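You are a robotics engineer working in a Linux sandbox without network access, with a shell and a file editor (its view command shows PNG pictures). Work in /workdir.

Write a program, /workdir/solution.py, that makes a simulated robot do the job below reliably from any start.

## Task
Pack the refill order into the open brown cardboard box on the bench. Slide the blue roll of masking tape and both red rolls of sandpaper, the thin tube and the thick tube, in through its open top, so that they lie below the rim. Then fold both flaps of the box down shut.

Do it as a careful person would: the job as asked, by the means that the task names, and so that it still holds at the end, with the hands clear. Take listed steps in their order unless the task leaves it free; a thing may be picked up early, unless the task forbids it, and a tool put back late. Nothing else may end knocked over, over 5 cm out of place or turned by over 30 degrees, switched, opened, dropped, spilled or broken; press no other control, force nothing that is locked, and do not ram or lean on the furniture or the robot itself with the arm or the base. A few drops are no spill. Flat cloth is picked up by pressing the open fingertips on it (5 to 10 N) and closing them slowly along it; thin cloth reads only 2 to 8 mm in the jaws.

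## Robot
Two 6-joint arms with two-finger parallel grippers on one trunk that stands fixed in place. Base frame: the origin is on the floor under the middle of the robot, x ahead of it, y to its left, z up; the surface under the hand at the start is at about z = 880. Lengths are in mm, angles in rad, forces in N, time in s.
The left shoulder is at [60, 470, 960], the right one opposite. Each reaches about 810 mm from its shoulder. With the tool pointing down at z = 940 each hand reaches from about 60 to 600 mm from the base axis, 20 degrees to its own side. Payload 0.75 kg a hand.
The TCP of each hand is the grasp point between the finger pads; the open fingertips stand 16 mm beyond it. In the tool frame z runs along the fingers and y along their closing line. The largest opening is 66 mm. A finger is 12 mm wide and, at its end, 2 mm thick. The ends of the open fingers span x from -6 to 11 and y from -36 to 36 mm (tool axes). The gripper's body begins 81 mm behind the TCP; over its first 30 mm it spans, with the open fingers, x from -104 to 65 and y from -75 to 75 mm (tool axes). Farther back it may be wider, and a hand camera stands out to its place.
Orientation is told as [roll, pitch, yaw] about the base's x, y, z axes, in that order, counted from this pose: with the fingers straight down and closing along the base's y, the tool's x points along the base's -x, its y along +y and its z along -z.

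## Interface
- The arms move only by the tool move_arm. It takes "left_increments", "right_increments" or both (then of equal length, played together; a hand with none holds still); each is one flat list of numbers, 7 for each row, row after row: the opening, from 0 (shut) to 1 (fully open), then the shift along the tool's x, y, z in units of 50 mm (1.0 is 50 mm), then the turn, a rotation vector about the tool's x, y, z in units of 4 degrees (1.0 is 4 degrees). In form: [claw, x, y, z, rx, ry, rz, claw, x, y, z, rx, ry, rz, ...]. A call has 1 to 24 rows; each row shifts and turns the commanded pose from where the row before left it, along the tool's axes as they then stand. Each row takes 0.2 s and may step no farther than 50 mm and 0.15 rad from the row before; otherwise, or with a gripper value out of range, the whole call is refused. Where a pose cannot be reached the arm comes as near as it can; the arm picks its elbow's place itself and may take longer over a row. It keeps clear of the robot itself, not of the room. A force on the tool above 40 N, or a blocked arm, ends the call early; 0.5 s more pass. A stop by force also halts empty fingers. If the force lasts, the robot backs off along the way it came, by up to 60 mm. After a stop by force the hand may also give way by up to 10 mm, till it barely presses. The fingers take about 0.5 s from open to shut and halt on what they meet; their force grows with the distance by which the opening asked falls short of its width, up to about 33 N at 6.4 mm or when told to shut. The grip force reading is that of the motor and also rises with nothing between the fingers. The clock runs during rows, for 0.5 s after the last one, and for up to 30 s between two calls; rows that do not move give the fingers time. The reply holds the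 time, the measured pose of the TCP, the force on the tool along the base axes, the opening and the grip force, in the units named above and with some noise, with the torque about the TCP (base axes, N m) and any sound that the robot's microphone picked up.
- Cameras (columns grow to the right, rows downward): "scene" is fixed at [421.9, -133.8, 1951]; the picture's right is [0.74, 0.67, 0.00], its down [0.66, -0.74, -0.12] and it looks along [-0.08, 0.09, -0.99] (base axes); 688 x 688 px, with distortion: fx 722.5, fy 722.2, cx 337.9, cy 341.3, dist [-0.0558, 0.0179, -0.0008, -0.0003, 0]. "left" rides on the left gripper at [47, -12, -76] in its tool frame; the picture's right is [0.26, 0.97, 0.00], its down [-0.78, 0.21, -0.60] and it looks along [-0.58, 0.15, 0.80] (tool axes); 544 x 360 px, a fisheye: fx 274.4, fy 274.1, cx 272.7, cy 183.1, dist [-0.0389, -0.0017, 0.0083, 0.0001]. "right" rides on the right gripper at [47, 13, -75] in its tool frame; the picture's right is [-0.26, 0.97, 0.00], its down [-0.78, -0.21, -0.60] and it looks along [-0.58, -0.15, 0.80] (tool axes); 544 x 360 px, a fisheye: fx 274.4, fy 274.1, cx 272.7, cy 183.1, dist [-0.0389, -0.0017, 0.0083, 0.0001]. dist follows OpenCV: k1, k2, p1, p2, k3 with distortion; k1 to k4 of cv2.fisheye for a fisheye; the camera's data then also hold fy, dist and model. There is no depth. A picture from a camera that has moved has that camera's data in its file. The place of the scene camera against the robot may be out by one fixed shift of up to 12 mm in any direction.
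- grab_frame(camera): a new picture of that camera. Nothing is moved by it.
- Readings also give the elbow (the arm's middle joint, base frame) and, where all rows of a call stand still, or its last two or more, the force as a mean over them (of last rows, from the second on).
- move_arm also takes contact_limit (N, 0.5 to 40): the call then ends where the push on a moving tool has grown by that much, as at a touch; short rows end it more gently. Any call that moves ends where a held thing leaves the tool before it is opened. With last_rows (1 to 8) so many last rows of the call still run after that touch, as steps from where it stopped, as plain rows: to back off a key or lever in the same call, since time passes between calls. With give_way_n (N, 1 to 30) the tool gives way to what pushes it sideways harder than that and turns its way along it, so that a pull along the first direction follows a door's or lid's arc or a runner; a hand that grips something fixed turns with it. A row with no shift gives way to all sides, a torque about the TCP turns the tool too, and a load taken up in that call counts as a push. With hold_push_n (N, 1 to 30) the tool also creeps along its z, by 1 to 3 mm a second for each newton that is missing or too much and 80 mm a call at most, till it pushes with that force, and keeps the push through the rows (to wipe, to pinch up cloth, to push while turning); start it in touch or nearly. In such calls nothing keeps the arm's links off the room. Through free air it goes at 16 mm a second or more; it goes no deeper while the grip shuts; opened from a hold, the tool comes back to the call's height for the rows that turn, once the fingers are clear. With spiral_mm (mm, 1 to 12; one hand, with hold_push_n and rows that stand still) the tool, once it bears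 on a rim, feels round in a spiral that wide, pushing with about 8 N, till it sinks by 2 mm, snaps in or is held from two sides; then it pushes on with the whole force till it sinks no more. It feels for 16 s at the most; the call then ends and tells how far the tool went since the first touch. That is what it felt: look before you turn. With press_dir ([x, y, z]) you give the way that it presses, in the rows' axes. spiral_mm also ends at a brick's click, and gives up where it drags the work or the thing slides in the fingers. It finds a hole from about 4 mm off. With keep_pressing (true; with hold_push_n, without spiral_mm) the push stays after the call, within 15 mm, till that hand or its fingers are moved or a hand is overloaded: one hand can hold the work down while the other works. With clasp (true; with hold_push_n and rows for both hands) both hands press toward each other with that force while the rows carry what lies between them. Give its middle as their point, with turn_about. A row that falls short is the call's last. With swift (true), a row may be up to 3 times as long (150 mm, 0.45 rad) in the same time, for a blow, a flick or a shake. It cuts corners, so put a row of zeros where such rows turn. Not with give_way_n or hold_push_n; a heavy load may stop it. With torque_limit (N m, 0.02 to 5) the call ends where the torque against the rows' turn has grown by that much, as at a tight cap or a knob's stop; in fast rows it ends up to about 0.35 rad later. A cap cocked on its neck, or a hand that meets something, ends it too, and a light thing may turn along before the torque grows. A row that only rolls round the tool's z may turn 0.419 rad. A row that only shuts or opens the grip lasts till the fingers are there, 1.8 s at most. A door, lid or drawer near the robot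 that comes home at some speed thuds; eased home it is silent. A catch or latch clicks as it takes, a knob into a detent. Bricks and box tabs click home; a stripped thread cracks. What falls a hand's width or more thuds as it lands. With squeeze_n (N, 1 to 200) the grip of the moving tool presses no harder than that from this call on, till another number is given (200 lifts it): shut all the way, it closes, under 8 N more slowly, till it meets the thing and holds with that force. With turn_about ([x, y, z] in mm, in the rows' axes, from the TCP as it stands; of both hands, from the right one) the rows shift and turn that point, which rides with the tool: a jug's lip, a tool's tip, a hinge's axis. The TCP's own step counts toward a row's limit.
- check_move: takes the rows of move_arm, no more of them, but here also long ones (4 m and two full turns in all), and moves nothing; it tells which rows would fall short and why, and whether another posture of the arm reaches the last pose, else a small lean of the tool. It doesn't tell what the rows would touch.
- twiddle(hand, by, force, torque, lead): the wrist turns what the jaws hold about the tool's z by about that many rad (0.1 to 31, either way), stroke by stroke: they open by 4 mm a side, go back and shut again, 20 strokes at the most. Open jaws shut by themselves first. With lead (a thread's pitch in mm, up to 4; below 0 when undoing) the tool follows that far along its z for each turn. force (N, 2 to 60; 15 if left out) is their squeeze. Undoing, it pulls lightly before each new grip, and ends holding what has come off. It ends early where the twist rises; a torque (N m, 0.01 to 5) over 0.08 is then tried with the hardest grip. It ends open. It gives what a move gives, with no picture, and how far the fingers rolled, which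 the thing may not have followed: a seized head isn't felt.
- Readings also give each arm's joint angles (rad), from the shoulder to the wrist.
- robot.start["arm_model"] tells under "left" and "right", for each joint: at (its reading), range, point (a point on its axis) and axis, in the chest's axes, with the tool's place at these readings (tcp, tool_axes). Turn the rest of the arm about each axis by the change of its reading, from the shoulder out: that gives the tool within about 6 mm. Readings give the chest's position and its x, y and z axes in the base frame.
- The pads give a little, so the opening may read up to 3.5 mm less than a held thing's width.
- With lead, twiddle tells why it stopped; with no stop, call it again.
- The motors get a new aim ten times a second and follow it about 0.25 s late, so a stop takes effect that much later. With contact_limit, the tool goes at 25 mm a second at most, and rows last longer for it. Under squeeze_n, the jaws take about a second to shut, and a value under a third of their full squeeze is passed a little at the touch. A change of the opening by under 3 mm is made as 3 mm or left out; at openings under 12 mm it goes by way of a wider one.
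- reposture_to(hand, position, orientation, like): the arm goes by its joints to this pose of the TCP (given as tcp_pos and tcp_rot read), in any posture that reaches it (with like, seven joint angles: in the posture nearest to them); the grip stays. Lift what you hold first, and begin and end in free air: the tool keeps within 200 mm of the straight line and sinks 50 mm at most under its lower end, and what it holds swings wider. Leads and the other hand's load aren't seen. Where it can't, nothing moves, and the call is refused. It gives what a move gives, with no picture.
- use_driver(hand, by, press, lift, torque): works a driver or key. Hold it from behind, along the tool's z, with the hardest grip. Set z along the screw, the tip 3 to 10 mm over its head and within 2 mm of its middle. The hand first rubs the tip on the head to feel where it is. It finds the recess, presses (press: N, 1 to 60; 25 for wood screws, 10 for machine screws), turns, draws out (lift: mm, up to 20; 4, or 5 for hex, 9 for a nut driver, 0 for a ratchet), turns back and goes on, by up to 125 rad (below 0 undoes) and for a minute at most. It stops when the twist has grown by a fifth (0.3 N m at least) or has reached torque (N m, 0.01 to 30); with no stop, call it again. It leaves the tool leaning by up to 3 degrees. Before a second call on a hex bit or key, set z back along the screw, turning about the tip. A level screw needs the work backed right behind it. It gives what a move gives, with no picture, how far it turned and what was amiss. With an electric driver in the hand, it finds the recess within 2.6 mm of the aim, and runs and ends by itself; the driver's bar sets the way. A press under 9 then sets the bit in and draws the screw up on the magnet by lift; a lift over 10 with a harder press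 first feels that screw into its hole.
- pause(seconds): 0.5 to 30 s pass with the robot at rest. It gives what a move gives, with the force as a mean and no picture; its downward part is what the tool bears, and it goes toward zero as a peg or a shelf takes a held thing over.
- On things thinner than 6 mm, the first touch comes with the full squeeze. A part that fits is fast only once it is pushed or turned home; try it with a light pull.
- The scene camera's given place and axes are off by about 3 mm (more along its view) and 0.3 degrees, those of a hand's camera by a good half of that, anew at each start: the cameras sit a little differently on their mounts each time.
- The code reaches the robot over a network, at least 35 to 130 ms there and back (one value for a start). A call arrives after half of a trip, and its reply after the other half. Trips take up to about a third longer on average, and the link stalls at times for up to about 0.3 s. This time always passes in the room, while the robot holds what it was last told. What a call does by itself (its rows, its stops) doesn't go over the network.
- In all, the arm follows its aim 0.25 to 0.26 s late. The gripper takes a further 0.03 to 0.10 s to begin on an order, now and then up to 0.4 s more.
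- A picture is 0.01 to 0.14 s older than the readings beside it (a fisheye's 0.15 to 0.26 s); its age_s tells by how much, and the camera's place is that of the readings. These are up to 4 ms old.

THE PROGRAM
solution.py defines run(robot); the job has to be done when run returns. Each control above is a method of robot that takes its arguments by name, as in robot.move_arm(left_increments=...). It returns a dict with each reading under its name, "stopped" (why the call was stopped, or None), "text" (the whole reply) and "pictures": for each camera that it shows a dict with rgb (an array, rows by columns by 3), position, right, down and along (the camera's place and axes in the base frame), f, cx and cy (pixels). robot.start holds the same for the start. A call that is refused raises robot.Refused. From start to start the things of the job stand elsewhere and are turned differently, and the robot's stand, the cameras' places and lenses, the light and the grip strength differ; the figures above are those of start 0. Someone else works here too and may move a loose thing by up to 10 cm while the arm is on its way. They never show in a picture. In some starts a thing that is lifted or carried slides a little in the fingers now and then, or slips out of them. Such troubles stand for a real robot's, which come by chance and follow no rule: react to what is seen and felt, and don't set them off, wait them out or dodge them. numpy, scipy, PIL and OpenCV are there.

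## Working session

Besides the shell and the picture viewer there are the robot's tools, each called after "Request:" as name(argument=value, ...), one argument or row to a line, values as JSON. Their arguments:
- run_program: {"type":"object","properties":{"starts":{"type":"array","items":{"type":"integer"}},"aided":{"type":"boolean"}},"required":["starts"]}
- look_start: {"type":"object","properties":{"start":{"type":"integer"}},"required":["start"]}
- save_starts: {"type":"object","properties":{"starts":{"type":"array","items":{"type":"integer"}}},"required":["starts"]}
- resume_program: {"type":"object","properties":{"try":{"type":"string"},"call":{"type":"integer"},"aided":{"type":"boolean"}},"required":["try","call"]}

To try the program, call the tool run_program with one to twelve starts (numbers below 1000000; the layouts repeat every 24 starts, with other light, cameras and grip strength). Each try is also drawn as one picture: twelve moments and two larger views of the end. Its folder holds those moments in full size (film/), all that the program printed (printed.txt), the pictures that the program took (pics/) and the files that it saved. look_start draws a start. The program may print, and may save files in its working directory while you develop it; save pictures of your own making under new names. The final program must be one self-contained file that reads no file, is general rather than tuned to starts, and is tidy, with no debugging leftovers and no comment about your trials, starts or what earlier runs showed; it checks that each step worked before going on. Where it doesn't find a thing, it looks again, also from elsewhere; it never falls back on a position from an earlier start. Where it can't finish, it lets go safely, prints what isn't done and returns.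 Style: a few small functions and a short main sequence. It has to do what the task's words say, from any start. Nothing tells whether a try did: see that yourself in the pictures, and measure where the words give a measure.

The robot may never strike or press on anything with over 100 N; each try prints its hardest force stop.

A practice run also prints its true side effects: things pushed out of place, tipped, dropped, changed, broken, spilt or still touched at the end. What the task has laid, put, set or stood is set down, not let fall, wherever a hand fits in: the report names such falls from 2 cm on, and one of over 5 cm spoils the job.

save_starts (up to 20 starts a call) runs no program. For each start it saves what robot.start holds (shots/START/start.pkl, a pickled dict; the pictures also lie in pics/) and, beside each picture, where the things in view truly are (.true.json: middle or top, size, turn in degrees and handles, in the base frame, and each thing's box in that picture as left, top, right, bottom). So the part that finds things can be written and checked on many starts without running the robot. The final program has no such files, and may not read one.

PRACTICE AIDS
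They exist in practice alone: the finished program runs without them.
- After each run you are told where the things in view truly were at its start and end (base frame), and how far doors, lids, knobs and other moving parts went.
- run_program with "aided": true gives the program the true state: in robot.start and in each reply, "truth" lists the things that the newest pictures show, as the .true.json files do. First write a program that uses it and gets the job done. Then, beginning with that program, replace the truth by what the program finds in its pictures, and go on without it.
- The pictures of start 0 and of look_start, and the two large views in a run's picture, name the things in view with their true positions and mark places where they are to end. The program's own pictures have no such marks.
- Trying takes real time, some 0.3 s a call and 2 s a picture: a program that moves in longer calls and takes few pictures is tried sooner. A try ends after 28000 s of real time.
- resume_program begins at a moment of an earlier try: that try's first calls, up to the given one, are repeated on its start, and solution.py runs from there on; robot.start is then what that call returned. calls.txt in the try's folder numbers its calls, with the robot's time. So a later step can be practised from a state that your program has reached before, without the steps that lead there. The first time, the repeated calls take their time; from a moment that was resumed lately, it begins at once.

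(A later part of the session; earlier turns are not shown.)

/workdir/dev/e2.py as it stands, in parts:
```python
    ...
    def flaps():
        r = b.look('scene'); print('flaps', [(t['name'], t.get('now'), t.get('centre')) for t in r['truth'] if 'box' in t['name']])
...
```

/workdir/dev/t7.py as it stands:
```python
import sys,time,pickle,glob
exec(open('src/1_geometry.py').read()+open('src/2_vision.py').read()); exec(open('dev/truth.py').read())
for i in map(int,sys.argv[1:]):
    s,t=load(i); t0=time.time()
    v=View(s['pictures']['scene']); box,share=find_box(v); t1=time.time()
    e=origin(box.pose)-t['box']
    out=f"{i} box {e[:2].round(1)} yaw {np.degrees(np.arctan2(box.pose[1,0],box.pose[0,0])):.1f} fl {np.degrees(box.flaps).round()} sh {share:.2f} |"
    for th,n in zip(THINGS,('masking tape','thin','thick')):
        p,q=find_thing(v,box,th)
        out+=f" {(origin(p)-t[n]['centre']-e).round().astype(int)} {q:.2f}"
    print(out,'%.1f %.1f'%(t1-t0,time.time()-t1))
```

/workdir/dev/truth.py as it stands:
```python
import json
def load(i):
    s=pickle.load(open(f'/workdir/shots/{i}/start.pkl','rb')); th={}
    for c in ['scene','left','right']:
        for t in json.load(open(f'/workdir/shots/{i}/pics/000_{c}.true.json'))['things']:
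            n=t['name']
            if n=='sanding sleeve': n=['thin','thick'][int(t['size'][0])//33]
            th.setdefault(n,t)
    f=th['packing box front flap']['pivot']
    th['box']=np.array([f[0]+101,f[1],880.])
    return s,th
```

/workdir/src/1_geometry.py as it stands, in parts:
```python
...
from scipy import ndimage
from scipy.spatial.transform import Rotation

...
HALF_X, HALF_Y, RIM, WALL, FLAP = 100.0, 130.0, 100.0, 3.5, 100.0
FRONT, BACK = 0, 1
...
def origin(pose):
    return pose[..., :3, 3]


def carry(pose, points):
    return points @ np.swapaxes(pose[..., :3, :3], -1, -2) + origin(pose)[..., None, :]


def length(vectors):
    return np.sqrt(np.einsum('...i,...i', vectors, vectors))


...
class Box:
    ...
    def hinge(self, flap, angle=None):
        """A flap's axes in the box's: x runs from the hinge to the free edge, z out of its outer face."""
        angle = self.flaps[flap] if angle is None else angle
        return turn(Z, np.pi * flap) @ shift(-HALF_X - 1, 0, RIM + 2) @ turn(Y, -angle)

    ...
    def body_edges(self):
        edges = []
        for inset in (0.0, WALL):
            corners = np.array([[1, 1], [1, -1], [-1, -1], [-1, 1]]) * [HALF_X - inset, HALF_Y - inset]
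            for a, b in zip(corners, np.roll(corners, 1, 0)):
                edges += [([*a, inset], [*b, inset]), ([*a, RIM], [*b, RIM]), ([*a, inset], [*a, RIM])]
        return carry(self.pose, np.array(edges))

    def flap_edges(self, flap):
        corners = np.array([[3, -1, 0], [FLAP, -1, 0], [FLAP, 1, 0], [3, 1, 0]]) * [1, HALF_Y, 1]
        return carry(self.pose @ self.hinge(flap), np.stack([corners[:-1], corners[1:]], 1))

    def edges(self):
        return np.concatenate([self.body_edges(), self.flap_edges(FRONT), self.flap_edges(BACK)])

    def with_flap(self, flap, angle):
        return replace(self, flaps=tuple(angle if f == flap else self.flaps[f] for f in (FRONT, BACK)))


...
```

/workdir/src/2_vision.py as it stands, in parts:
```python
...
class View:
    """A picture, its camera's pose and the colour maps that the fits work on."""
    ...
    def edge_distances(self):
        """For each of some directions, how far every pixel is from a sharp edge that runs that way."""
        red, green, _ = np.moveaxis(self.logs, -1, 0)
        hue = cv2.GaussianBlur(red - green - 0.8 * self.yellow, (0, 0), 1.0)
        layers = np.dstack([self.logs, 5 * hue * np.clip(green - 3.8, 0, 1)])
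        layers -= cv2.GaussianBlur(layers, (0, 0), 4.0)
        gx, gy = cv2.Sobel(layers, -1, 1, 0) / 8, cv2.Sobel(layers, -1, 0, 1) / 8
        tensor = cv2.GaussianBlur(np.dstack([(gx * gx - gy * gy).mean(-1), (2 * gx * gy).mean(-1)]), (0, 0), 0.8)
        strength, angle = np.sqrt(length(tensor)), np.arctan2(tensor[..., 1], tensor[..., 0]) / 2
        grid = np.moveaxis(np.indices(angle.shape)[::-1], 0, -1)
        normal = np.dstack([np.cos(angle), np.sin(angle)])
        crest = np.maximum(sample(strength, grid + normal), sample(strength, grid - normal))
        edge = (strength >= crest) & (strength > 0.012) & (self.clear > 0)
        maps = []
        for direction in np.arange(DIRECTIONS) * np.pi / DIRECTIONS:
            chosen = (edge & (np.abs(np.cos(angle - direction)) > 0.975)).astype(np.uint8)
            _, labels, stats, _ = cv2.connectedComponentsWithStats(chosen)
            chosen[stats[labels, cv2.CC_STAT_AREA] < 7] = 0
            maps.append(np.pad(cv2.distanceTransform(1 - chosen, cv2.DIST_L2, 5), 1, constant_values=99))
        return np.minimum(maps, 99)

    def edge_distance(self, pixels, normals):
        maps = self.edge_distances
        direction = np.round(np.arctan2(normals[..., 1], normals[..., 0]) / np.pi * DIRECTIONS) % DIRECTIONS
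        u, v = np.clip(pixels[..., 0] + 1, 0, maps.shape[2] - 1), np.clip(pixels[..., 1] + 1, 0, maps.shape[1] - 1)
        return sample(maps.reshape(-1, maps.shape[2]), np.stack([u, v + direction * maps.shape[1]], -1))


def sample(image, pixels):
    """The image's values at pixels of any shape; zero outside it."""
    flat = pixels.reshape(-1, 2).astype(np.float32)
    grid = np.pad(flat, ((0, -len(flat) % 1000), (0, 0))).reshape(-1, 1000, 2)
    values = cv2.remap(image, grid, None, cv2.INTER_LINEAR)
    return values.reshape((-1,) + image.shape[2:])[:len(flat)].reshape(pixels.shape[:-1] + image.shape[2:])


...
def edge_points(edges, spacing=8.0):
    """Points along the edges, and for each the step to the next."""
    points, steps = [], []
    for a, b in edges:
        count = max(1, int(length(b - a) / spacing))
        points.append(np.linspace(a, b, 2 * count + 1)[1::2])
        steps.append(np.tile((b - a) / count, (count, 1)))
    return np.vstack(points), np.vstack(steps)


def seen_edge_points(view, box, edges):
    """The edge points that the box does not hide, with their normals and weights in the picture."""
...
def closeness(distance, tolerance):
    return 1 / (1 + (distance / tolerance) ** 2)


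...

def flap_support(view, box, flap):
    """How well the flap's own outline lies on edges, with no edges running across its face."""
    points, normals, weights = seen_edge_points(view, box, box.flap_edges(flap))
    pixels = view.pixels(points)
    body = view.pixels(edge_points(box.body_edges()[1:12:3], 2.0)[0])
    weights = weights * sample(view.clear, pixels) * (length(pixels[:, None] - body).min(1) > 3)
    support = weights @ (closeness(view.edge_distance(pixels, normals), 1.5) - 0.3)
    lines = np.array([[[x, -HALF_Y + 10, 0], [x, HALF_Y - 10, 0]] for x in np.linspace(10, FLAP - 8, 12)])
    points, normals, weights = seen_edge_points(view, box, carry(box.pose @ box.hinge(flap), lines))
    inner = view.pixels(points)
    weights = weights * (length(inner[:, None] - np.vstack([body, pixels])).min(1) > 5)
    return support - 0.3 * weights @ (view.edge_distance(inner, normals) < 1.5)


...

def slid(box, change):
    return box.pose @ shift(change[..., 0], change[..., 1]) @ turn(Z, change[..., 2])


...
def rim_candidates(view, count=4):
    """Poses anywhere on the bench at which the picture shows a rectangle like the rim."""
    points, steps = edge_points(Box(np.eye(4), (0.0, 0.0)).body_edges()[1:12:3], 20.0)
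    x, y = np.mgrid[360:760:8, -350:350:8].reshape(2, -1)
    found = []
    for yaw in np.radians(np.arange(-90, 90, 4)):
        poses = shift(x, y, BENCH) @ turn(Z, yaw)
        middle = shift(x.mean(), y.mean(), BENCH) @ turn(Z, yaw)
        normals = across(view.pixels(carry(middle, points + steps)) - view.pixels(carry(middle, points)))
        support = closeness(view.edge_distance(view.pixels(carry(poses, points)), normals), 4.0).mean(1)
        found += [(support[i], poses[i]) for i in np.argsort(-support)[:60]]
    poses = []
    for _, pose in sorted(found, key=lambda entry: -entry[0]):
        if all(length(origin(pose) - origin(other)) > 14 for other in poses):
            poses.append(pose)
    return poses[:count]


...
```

View /workdir/dev/z.png

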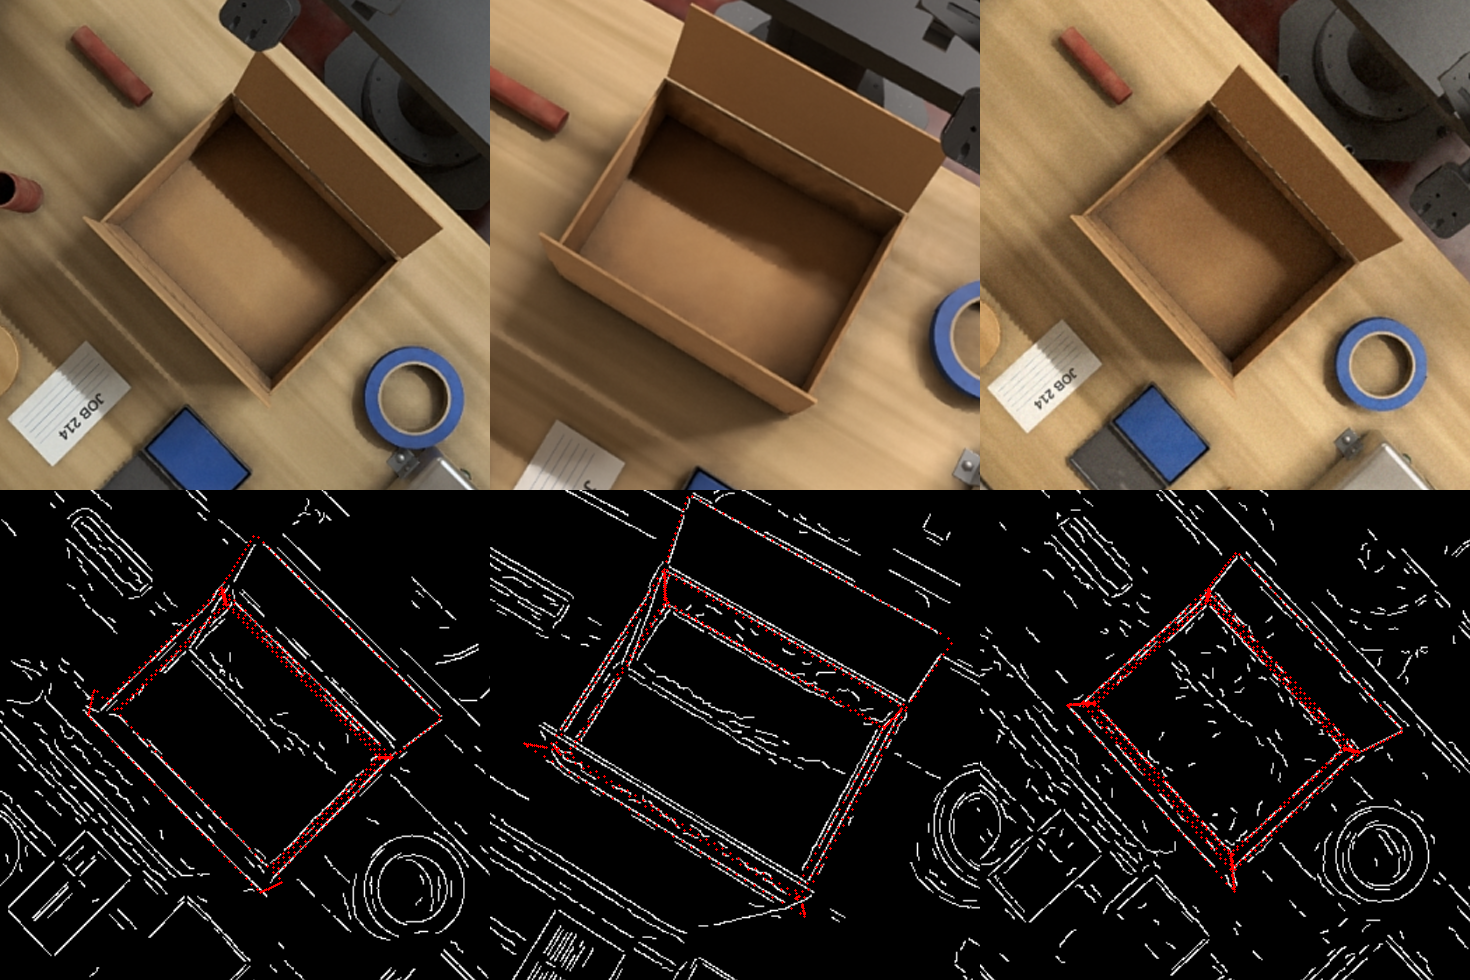

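```bash
cd /workdir; python3 - <<'EOF'
s=open('src/2_vision.py').read()
a=s.index("        layers -= cv2.GaussianBlur"); b=s.index("        maps = []")
s=s[:a]+'''        gx, gy = cv2.Sobel(layers, -1, 1, 0) / 8, cv2.Sobel(layers, -1, 0, 1) / 8
        tensor = cv2.GaussianBlur(np.dstack([(gx * gx - gy * gy).mean(-1), (2 * gx * gy).mean(-1)]), (0, 0), 0.6)
        strength, angle = np.sqrt(length(tensor)), np.arctan2(tensor[..., 1], tensor[..., 0]) / 2
        shading = (gx * cv2.GaussianBlur(gx, (0, 0), 4.0) + gy * cv2.GaussianBlur(gy, (0, 0), 4.0)).mean(-1)
        grid = np.moveaxis(np.indices(angle.shape)[::-1], 0, -1)
        normal = np.dstack([np.cos(angle), np.sin(angle)])
        crest = np.maximum(sample(strength, grid + normal), sample(strength, grid - normal))
        edge = (strength >= crest) & (strength ** 2 - np.abs(shading) > 0.011 * strength) & (self.clear > 0)
'''+s[b:]
a=s.index("def flap_support("); b=s.index("def slid(")
s=s[:a]+'''def flap_support(view, box, flap, rim):
    """How well the flap's outline lies on edges other than the rim's, with none across its face."""
    lines = np.array([[[x, -HALF_Y + 10, 0], [x, HALF_Y - 10, 0]] for x in np.linspace(10, FLAP - 8, 12)])
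    points, normals, weights = seen_edge_points(view, box, box.flap_edges(flap))
    pixels = view.pixels(points)
    weights = weights * sample(view.clear, pixels) * (rim.query(pixels)[0] > 2)
    support = weights @ (closeness(view.edge_distance(pixels, normals), 1.5) - 0.3)
    points, normals, weights = seen_edge_points(view, box, carry(box.pose @ box.hinge(flap), lines))
    face = view.pixels(points)
    weights = weights * (rim.query(face)[0] > 5) * (KDTree(pixels).query(face)[0] > 6)
    return support - 0.3 * weights @ (view.edge_distance(face, normals) < 1.5)


def fit_flaps(views, box):
    rims = [KDTree(view.pixels(edge_points(box.body_edges()[1::3], 2.0)[0])) for view in views]
    for flap in (FRONT, BACK):
        tried = [box.with_flap(flap, angle) for angle in np.radians(np.arange(0, 171, 2.5))]
        box = max(tried, key=lambda b: sum(flap_support(view, b, flap, rim) for view, rim in zip(views, rims)))
    return box


'''+s[b:]
s=s.replace('''    points, steps = [], []
    for a, b in edges:
        count = max(1, int(length(b - a) / spacing))
        points.append(np.linspace(a, b, 2 * count + 1)[1::2])
        steps.append(np.tile((b - a) / count, (count, 1)))
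    return np.vstack(points), np.vstack(steps)
''','''    spans = edges[:, 1] - edges[:, 0]
    counts = np.ceil(length(spans) / spacing).astype(int)
    steps = np.repeat(spans / counts[:, None], counts, 0)
    places = np.concatenate([np.arange(count) + 0.5 for count in counts])
    return np.repeat(edges[:, 0], counts, 0) + places[:, None] * steps, steps
''')
s=s.replace('''    poses = []
    for _, pose in sorted(found, key=lambda entry: -entry[0]):
        if all(length(origin(pose) - origin(other)) > 14 for other in poses):
            poses.append(pose)
    return poses[:count]
''','''    poses = []
    for _, pose in sorted(found, key=lambda entry: -entry[0]):
        if len(poses) < count and all(length(origin(pose) - origin(other)) > 10 for other in poses):
            poses.append(pose)
    return poses
''')
open('src/2_vision.py','w').write(s)
g=open('src/1_geometry.py').read().replace("from scipy.spatial.transform","from scipy.spatial import KDTree\nfrom scipy.spatial.transform")
open('src/1_geometry.py','w').write(g)
t=open('dev/t7.py').read().replace("    print(out,","    if len(sys.argv)<8 or abs(box.flaps[0]-2)>.06 or abs(box.flaps[1]-1.536)>.06 or worst>5.5 or minq<.62 or share<.55: print(out,").replace("    for th,n in","    worst=0;minq=1\n    for th,n in").replace("        out+=f\" {","        worst=max(worst,length(origin(p)-t[n]['centre']-e));minq=min(minq,q)\n        out+=f\" {")
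open('dev/t7.py','w').write(t)
EOF
```

```text
(no output)
```

Request:
save_starts(
  starts=[40,41,42,43,44,45,46,47,48,49,50,51,52,53,54,55,56,57,58,59],
)

```text
shots/40: start.pkl, pics/000_scene.true.json, pics/000_right.true.json, pics/000_left.true.json
shots/41: start.pkl, pics/000_scene.true.json, pics/000_right.true.json, pics/000_left.true.json
shots/42: start.pkl, pics/000_scene.true.json, pics/000_right.true.json, pics/000_left.true.json
shots/43: start.pkl, pics/000_scene.true.json, pics/000_right.true.json, pics/000_left.true.json
shots/44: start.pkl, pics/000_scene.true.json, pics/000_right.true.json, pics/000_left.true.json
shots/45: start.pkl, pics/000_scene.true.json, pics/000_right.true.json, pics/000_left.true.json
shots/46: start.pkl, pics/000_scene.true.json, pics/000_right.true.json, pics/000_left.true.json
shots/47: start.pkl, pics/000_scene.true.json, pics/000_right.true.json, pics/000_left.true.json
shots/48: start.pkl, pics/000_scene.true.json, pics/000_right.true.json, pics/000_left.true.json
shots/49: start.pkl, pics/000_scene.true.json, pics/000_right.true.json, pics/000_left.true.json
shots/50: start.pkl, pics/000_scene.true.json, pics/000_right.true.json, pics/000_left.true.json
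shots/51: start.pkl, pics/000_scene.true.json, pics/000_right.true.json, pics/000_left.true.json
shots/52: start.pkl, pics/000_scene.true.json, pics/000_right.true.json, pics/000_left.true.json
shots/53: start.pkl, pics/000_scene.true.json, pics/000_right.true.json, pics/000_left.true.json
shots/54: start.pkl, pics/000_scene.true.json, pics/000_right.true.json, pics/000_left.true.json
shots/55: start.pkl, pics/000_scene.true.json, pics/000_right.true.json, pics/000_left.true.json
shots/56: start.pkl, pics/000_scene.true.json, pics/000_right.true.json, pics/000_left.true.json
shots/57: start.pkl, pics/000_scene.true.json, pics/000_right.true.json, pics/000_left.true.json
shots/58: start.pkl, pics/000_scene.true.json, pics/000_right.true.json, pics/000_left.true.json
shots/59: start.pkl, pics/000_scene.true.json, pics/000_right.true.json, pics/000_left.true.json
```

Request:
save_starts(
  starts=[60,61,62,63,64,65,66,67,68,69,70,71,72,73,74,75,76,77,78,79],
)

```text
shots/60: start.pkl, pics/000_scene.true.json, pics/000_right.true.json, pics/000_left.true.json
shots/61: start.pkl, pics/000_scene.true.json, pics/000_right.true.json, pics/000_left.true.json
shots/62: start.pkl, pics/000_scene.true.json, pics/000_right.true.json, pics/000_left.true.json
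shots/63: start.pkl, pics/000_scene.true.json, pics/000_right.true.json, pics/000_left.true.json
shots/64: start.pkl, pics/000_scene.true.json, pics/000_right.true.json, pics/000_left.true.json
shots/65: start.pkl, pics/000_scene.true.json, pics/000_right.true.json, pics/000_left.true.json
shots/66: start.pkl, pics/000_scene.true.json, pics/000_right.true.json, pics/000_left.true.json
shots/67: start.pkl, pics/000_scene.true.json, pics/000_right.true.json, pics/000_left.true.json
shots/68: start.pkl, pics/000_scene.true.json, pics/000_right.true.json, pics/000_left.true.json
shots/69: start.pkl, pics/000_scene.true.json, pics/000_right.true.json, pics/000_left.true.json
shots/70: start.pkl, pics/000_scene.true.json, pics/000_right.true.json, pics/000_left.true.json
shots/71: start.pkl, pics/000_scene.true.json, pics/000_right.true.json, pics/000_left.true.json
shots/72: start.pkl, pics/000_scene.true.json, pics/000_right.true.json, pics/000_left.true.json
shots/73: start.pkl, pics/000_scene.true.json, pics/000_right.true.json, pics/000_left.true.json
shots/74: start.pkl, pics/000_scene.true.json, pics/000_right.true.json, pics/000_left.true.json
shots/75: start.pkl, pics/000_scene.true.json, pics/000_right.true.json, pics/000_left.true.json
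shots/76: start.pkl, pics/000_scene.true.json, pics/000_right.true.json, pics/000_left.true.json
shots/77: start.pkl, pics/000_scene.true.json, pics/000_right.true.json, pics/000_left.true.json
shots/78: start.pkl, pics/000_scene.true.json, pics/000_right.true.json, pics/000_left.true.json
shots/79: start.pkl, pics/000_scene.true.json, pics/000_right.true.json, pics/000_left.true.json
```

```bash
cd /workdir; export OMP_NUM_THREADS=1; time (python3 dev/t7.py $(seq 0 39) > /tmp/a &  python3 dev/t7.py $(seq 40 79) >/tmp/b; wait); cat /tmp/a /tmp/b
```

```text
2 box [-6.5 -3.5] yaw -0.1 fl [115.  92.] sh 0.67 | [-1  0  0] 0.98 [-1 -2  0] 0.87 [0 0 0] 0.68 4.3 2.7
3 box [-1.7  5.7] yaw 0.3 fl [118.  85.] sh 0.60 | [-6  3  0] 0.98 [-6  2  0] 0.93 [-6  3  0] 0.85 4.4 2.6
6 box [  6.7 -10.7] yaw -0.3 fl [78. 82.] sh 0.55 | [-10   3   0] 0.93 [-12   0   0] 0.95 [-12   0   0] 0.90 4.4 3.0
8 box [-3.2 -8.6] yaw 0.6 fl [112.  90.] sh 0.52 | [1 1 0] 0.98 [ 3 -2  0] 0.95 [4 0 0] 0.83 4.8 2.7
19 box [ 7.1 -8.1] yaw 0.4 fl [118. 128.] sh 0.61 | [0 1 0] 0.98 [-1  2  0] 0.92 [0 3 0] 0.81 4.5 2.7
24 box [-12.7   1.4] yaw 0.3 fl [112.  92.] sh 0.72 | [1 1 0] 0.97 [ 0 -1  0] 0.95 [1 0 0] 0.89 4.7 2.7
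26 box [-11.1  -5.4] yaw 0.1 fl [82. 88.] sh 0.64 | [0 1 0] 0.94 [0 2 0] 0.95 [-1  3  0] 0.89 4.4 2.7
27 box [ 2.2 -3.4] yaw 0.1 fl [110.  98.] sh 0.67 | [3 3 0] 0.92 [4 0 0] 0.89 [5 1 0] 0.80 5.0 2.6
28 box [-9.6 -2. ] yaw 0.1 fl [110.  90.] sh 0.56 | [5 2 0] 0.92 [ 4 -1  0] 0.93 [5 0 0] 0.87 5.1 2.7
35 box [-3.2 -0.4] yaw 0.7 fl [112.  92.] sh 0.71 | [0 4 0] 0.97 [ 2 -1  0] 0.93 [2 0 0] 0.84 4.8 2.8
39 box [-7.  -4.8] yaw -0.2 fl [115. 132.] sh 0.72 | [0 4 0] 0.94 [0 0 0] 0.89 [0 0 0] 0.78 4.7 2.9
40 box [-4.9 -0.3] yaw 0.2 fl [140.  88.] sh 0.60 | [-3  1  0] 1.00 [-3 -1  0] 0.96 [-3 -1  0] 0.92 5.1 2.7
46 box [ 5.6 -1.5] yaw -0.4 fl [112.  92.] sh 0.71 | [4 3 0] 0.97 [ 0 -1  0] 0.91 [ 0 -1  0] 0.84 4.5 2.7
48 box [-9.5  5.2] yaw -0.3 fl [115.  92.] sh 0.67 | [1 3 0] 0.98 [ 0 -1  0] 0.90 [1 0 0] 0.73 4.6 2.8
50 box [-2.9 -3. ] yaw 0.1 fl [112.  92.] sh 0.74 | [0 2 0] 0.96 [1 0 0] 0.90 [2 2 0] 0.73 5.5 3.0
52 box [-10.1   3.8] yaw 0.5 fl [115.  95.] sh 0.62 | [1 0 0] 0.97 [ 3 -1  0] 0.90 [3 2 0] 0.79 4.2 3.0
55 box [1.3 8.6] yaw 0.2 fl [112.  95.] sh 0.64 | [1 2 0] 0.97 [0 2 0] 0.90 [1 3 0] 0.83 4.8 2.8
56 box [ 1.3 -4.6] yaw -0.0 fl [118.  88.] sh 0.66 | [-7  2  0] 0.97 [-4 -3  0] 0.90 [-3 -2  0] 0.80 4.6 2.7
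58 box [273.7 -55.3] yaw -0.1 fl [118.  60.] sh 0.36 | [-268   51    0] 0.99 [-270   51    0] 0.86 [-272   55    0] 0.84 4.6 2.8
59 box [ 3.5 -4.6] yaw -0.4 fl [60. 98.] sh 0.69 | [0 2 0] 0.98 [-4  1  0] 0.95 [-3  1  0] 0.87 4.4 2.7
60 box [-5.1  4. ] yaw -0.4 fl [115.  75.] sh 0.65 | [-2  2  0] 0.91 [-3 -2  0] 0.93 [-1  0  0] 0.82 4.8 2.8
64 box [12.1  5. ] yaw 0.4 fl [115.  82.] sh 0.69 | [-1  1  0] 0.98 [1 0 0] 0.91 [1 1 0] 0.85 4.5 2.6
68 box [7.1 6. ] yaw 0.2 fl [115.  92.] sh 0.72 | [0 3 0] 0.99 [ 1 -1  0] 0.95 [3 0 0] 0.90 4.6 2.6
69 box [4.2 4.5] yaw -0.0 fl [115.  92.] sh 0.68 | [3 3 0] 0.94 [2 1 0] 0.93 [2 1 0] 0.85 5.7 3.2
72 box [ 5.9 -7.7] yaw -0.1 fl [130.  78.] sh 0.66 | [0 2 0] 0.98 [-1 -2  0] 0.92 [ 0 -1  0] 0.85 4.6 3.1
74 box [ 7.  -4.8] yaw 0.2 fl [112.  78.] sh 0.64 | [0 1 0] 0.96 [0 2 0] 0.92 [0 4 0] 0.78 4.6 2.8
75 box [16.8  2.2] yaw -0.5 fl [88. 70.] sh 0.57 | [-8 -1  0] 0.98 [-13   0   0] 0.96 [-13  -1   0] 0.90 4.5 2.8
77 box [-0.2  5.6] yaw 0.1 fl [115.  82.] sh 0.69 | [-1  1  0] 0.99 [-1  0  0] 0.94 [-1  1  0] 0.90 4.8 2.9
real	5m2.091s
user	9m6.476s
sys	0m20.897s
```

```bash
cd /workdir; cat > dev/t9.py <<'EOF'
import sys,time,pickle,glob
exec(open('src/1_geometry.py').read()+open('src/2_vision.py').read()); exec(open('dev/truth.py').read())
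ims=[]
for i in map(int,sys.argv[1:]):
    s,t=load(i)
    v=View(s['pictures']['scene'])
    c=v.pixels(t['box'][None]+[0,0,80])[0].astype(int)
    M=np.array([[.9,0,160-.9*c[0]],[0,.9,160-.9*c[1]]])
    im=cv2.warpAffine(v.picture['rgb'][:,:,::-1],M,(320,320),flags=cv2.INTER_CUBIC)
    r,g,b=np.moveaxis(v.logs,-1,0)
    hue=cv2.GaussianBlur(r-g-0.45*(g-b)+0.05*g,(0,0),1.0)
    grid=np.mgrid[330:800:6,-450:450:6,880:881].reshape(3,-1).T
    px=v.pixels(grid); w=sample(v.warm,px); h=sample(hue,px); ref=np.median(h[w>0.35])
    f=cv2.warpAffine(hue-ref,M,(320,320)); f=cv2.applyColorMap(np.clip(f*900+100,0,255).astype(np.uint8),cv2.COLORMAP_TURBO)
    ims.append(np.vstack([im,f]))
cv2.imwrite('dev/z.png',np.vstack([np.hstack(ims[:5]),np.hstack(ims[5:])]))
EOF
python3 dev/t9.py 58 6 19 26 40 59 72 75 14 2
```

```text
(no output)
```

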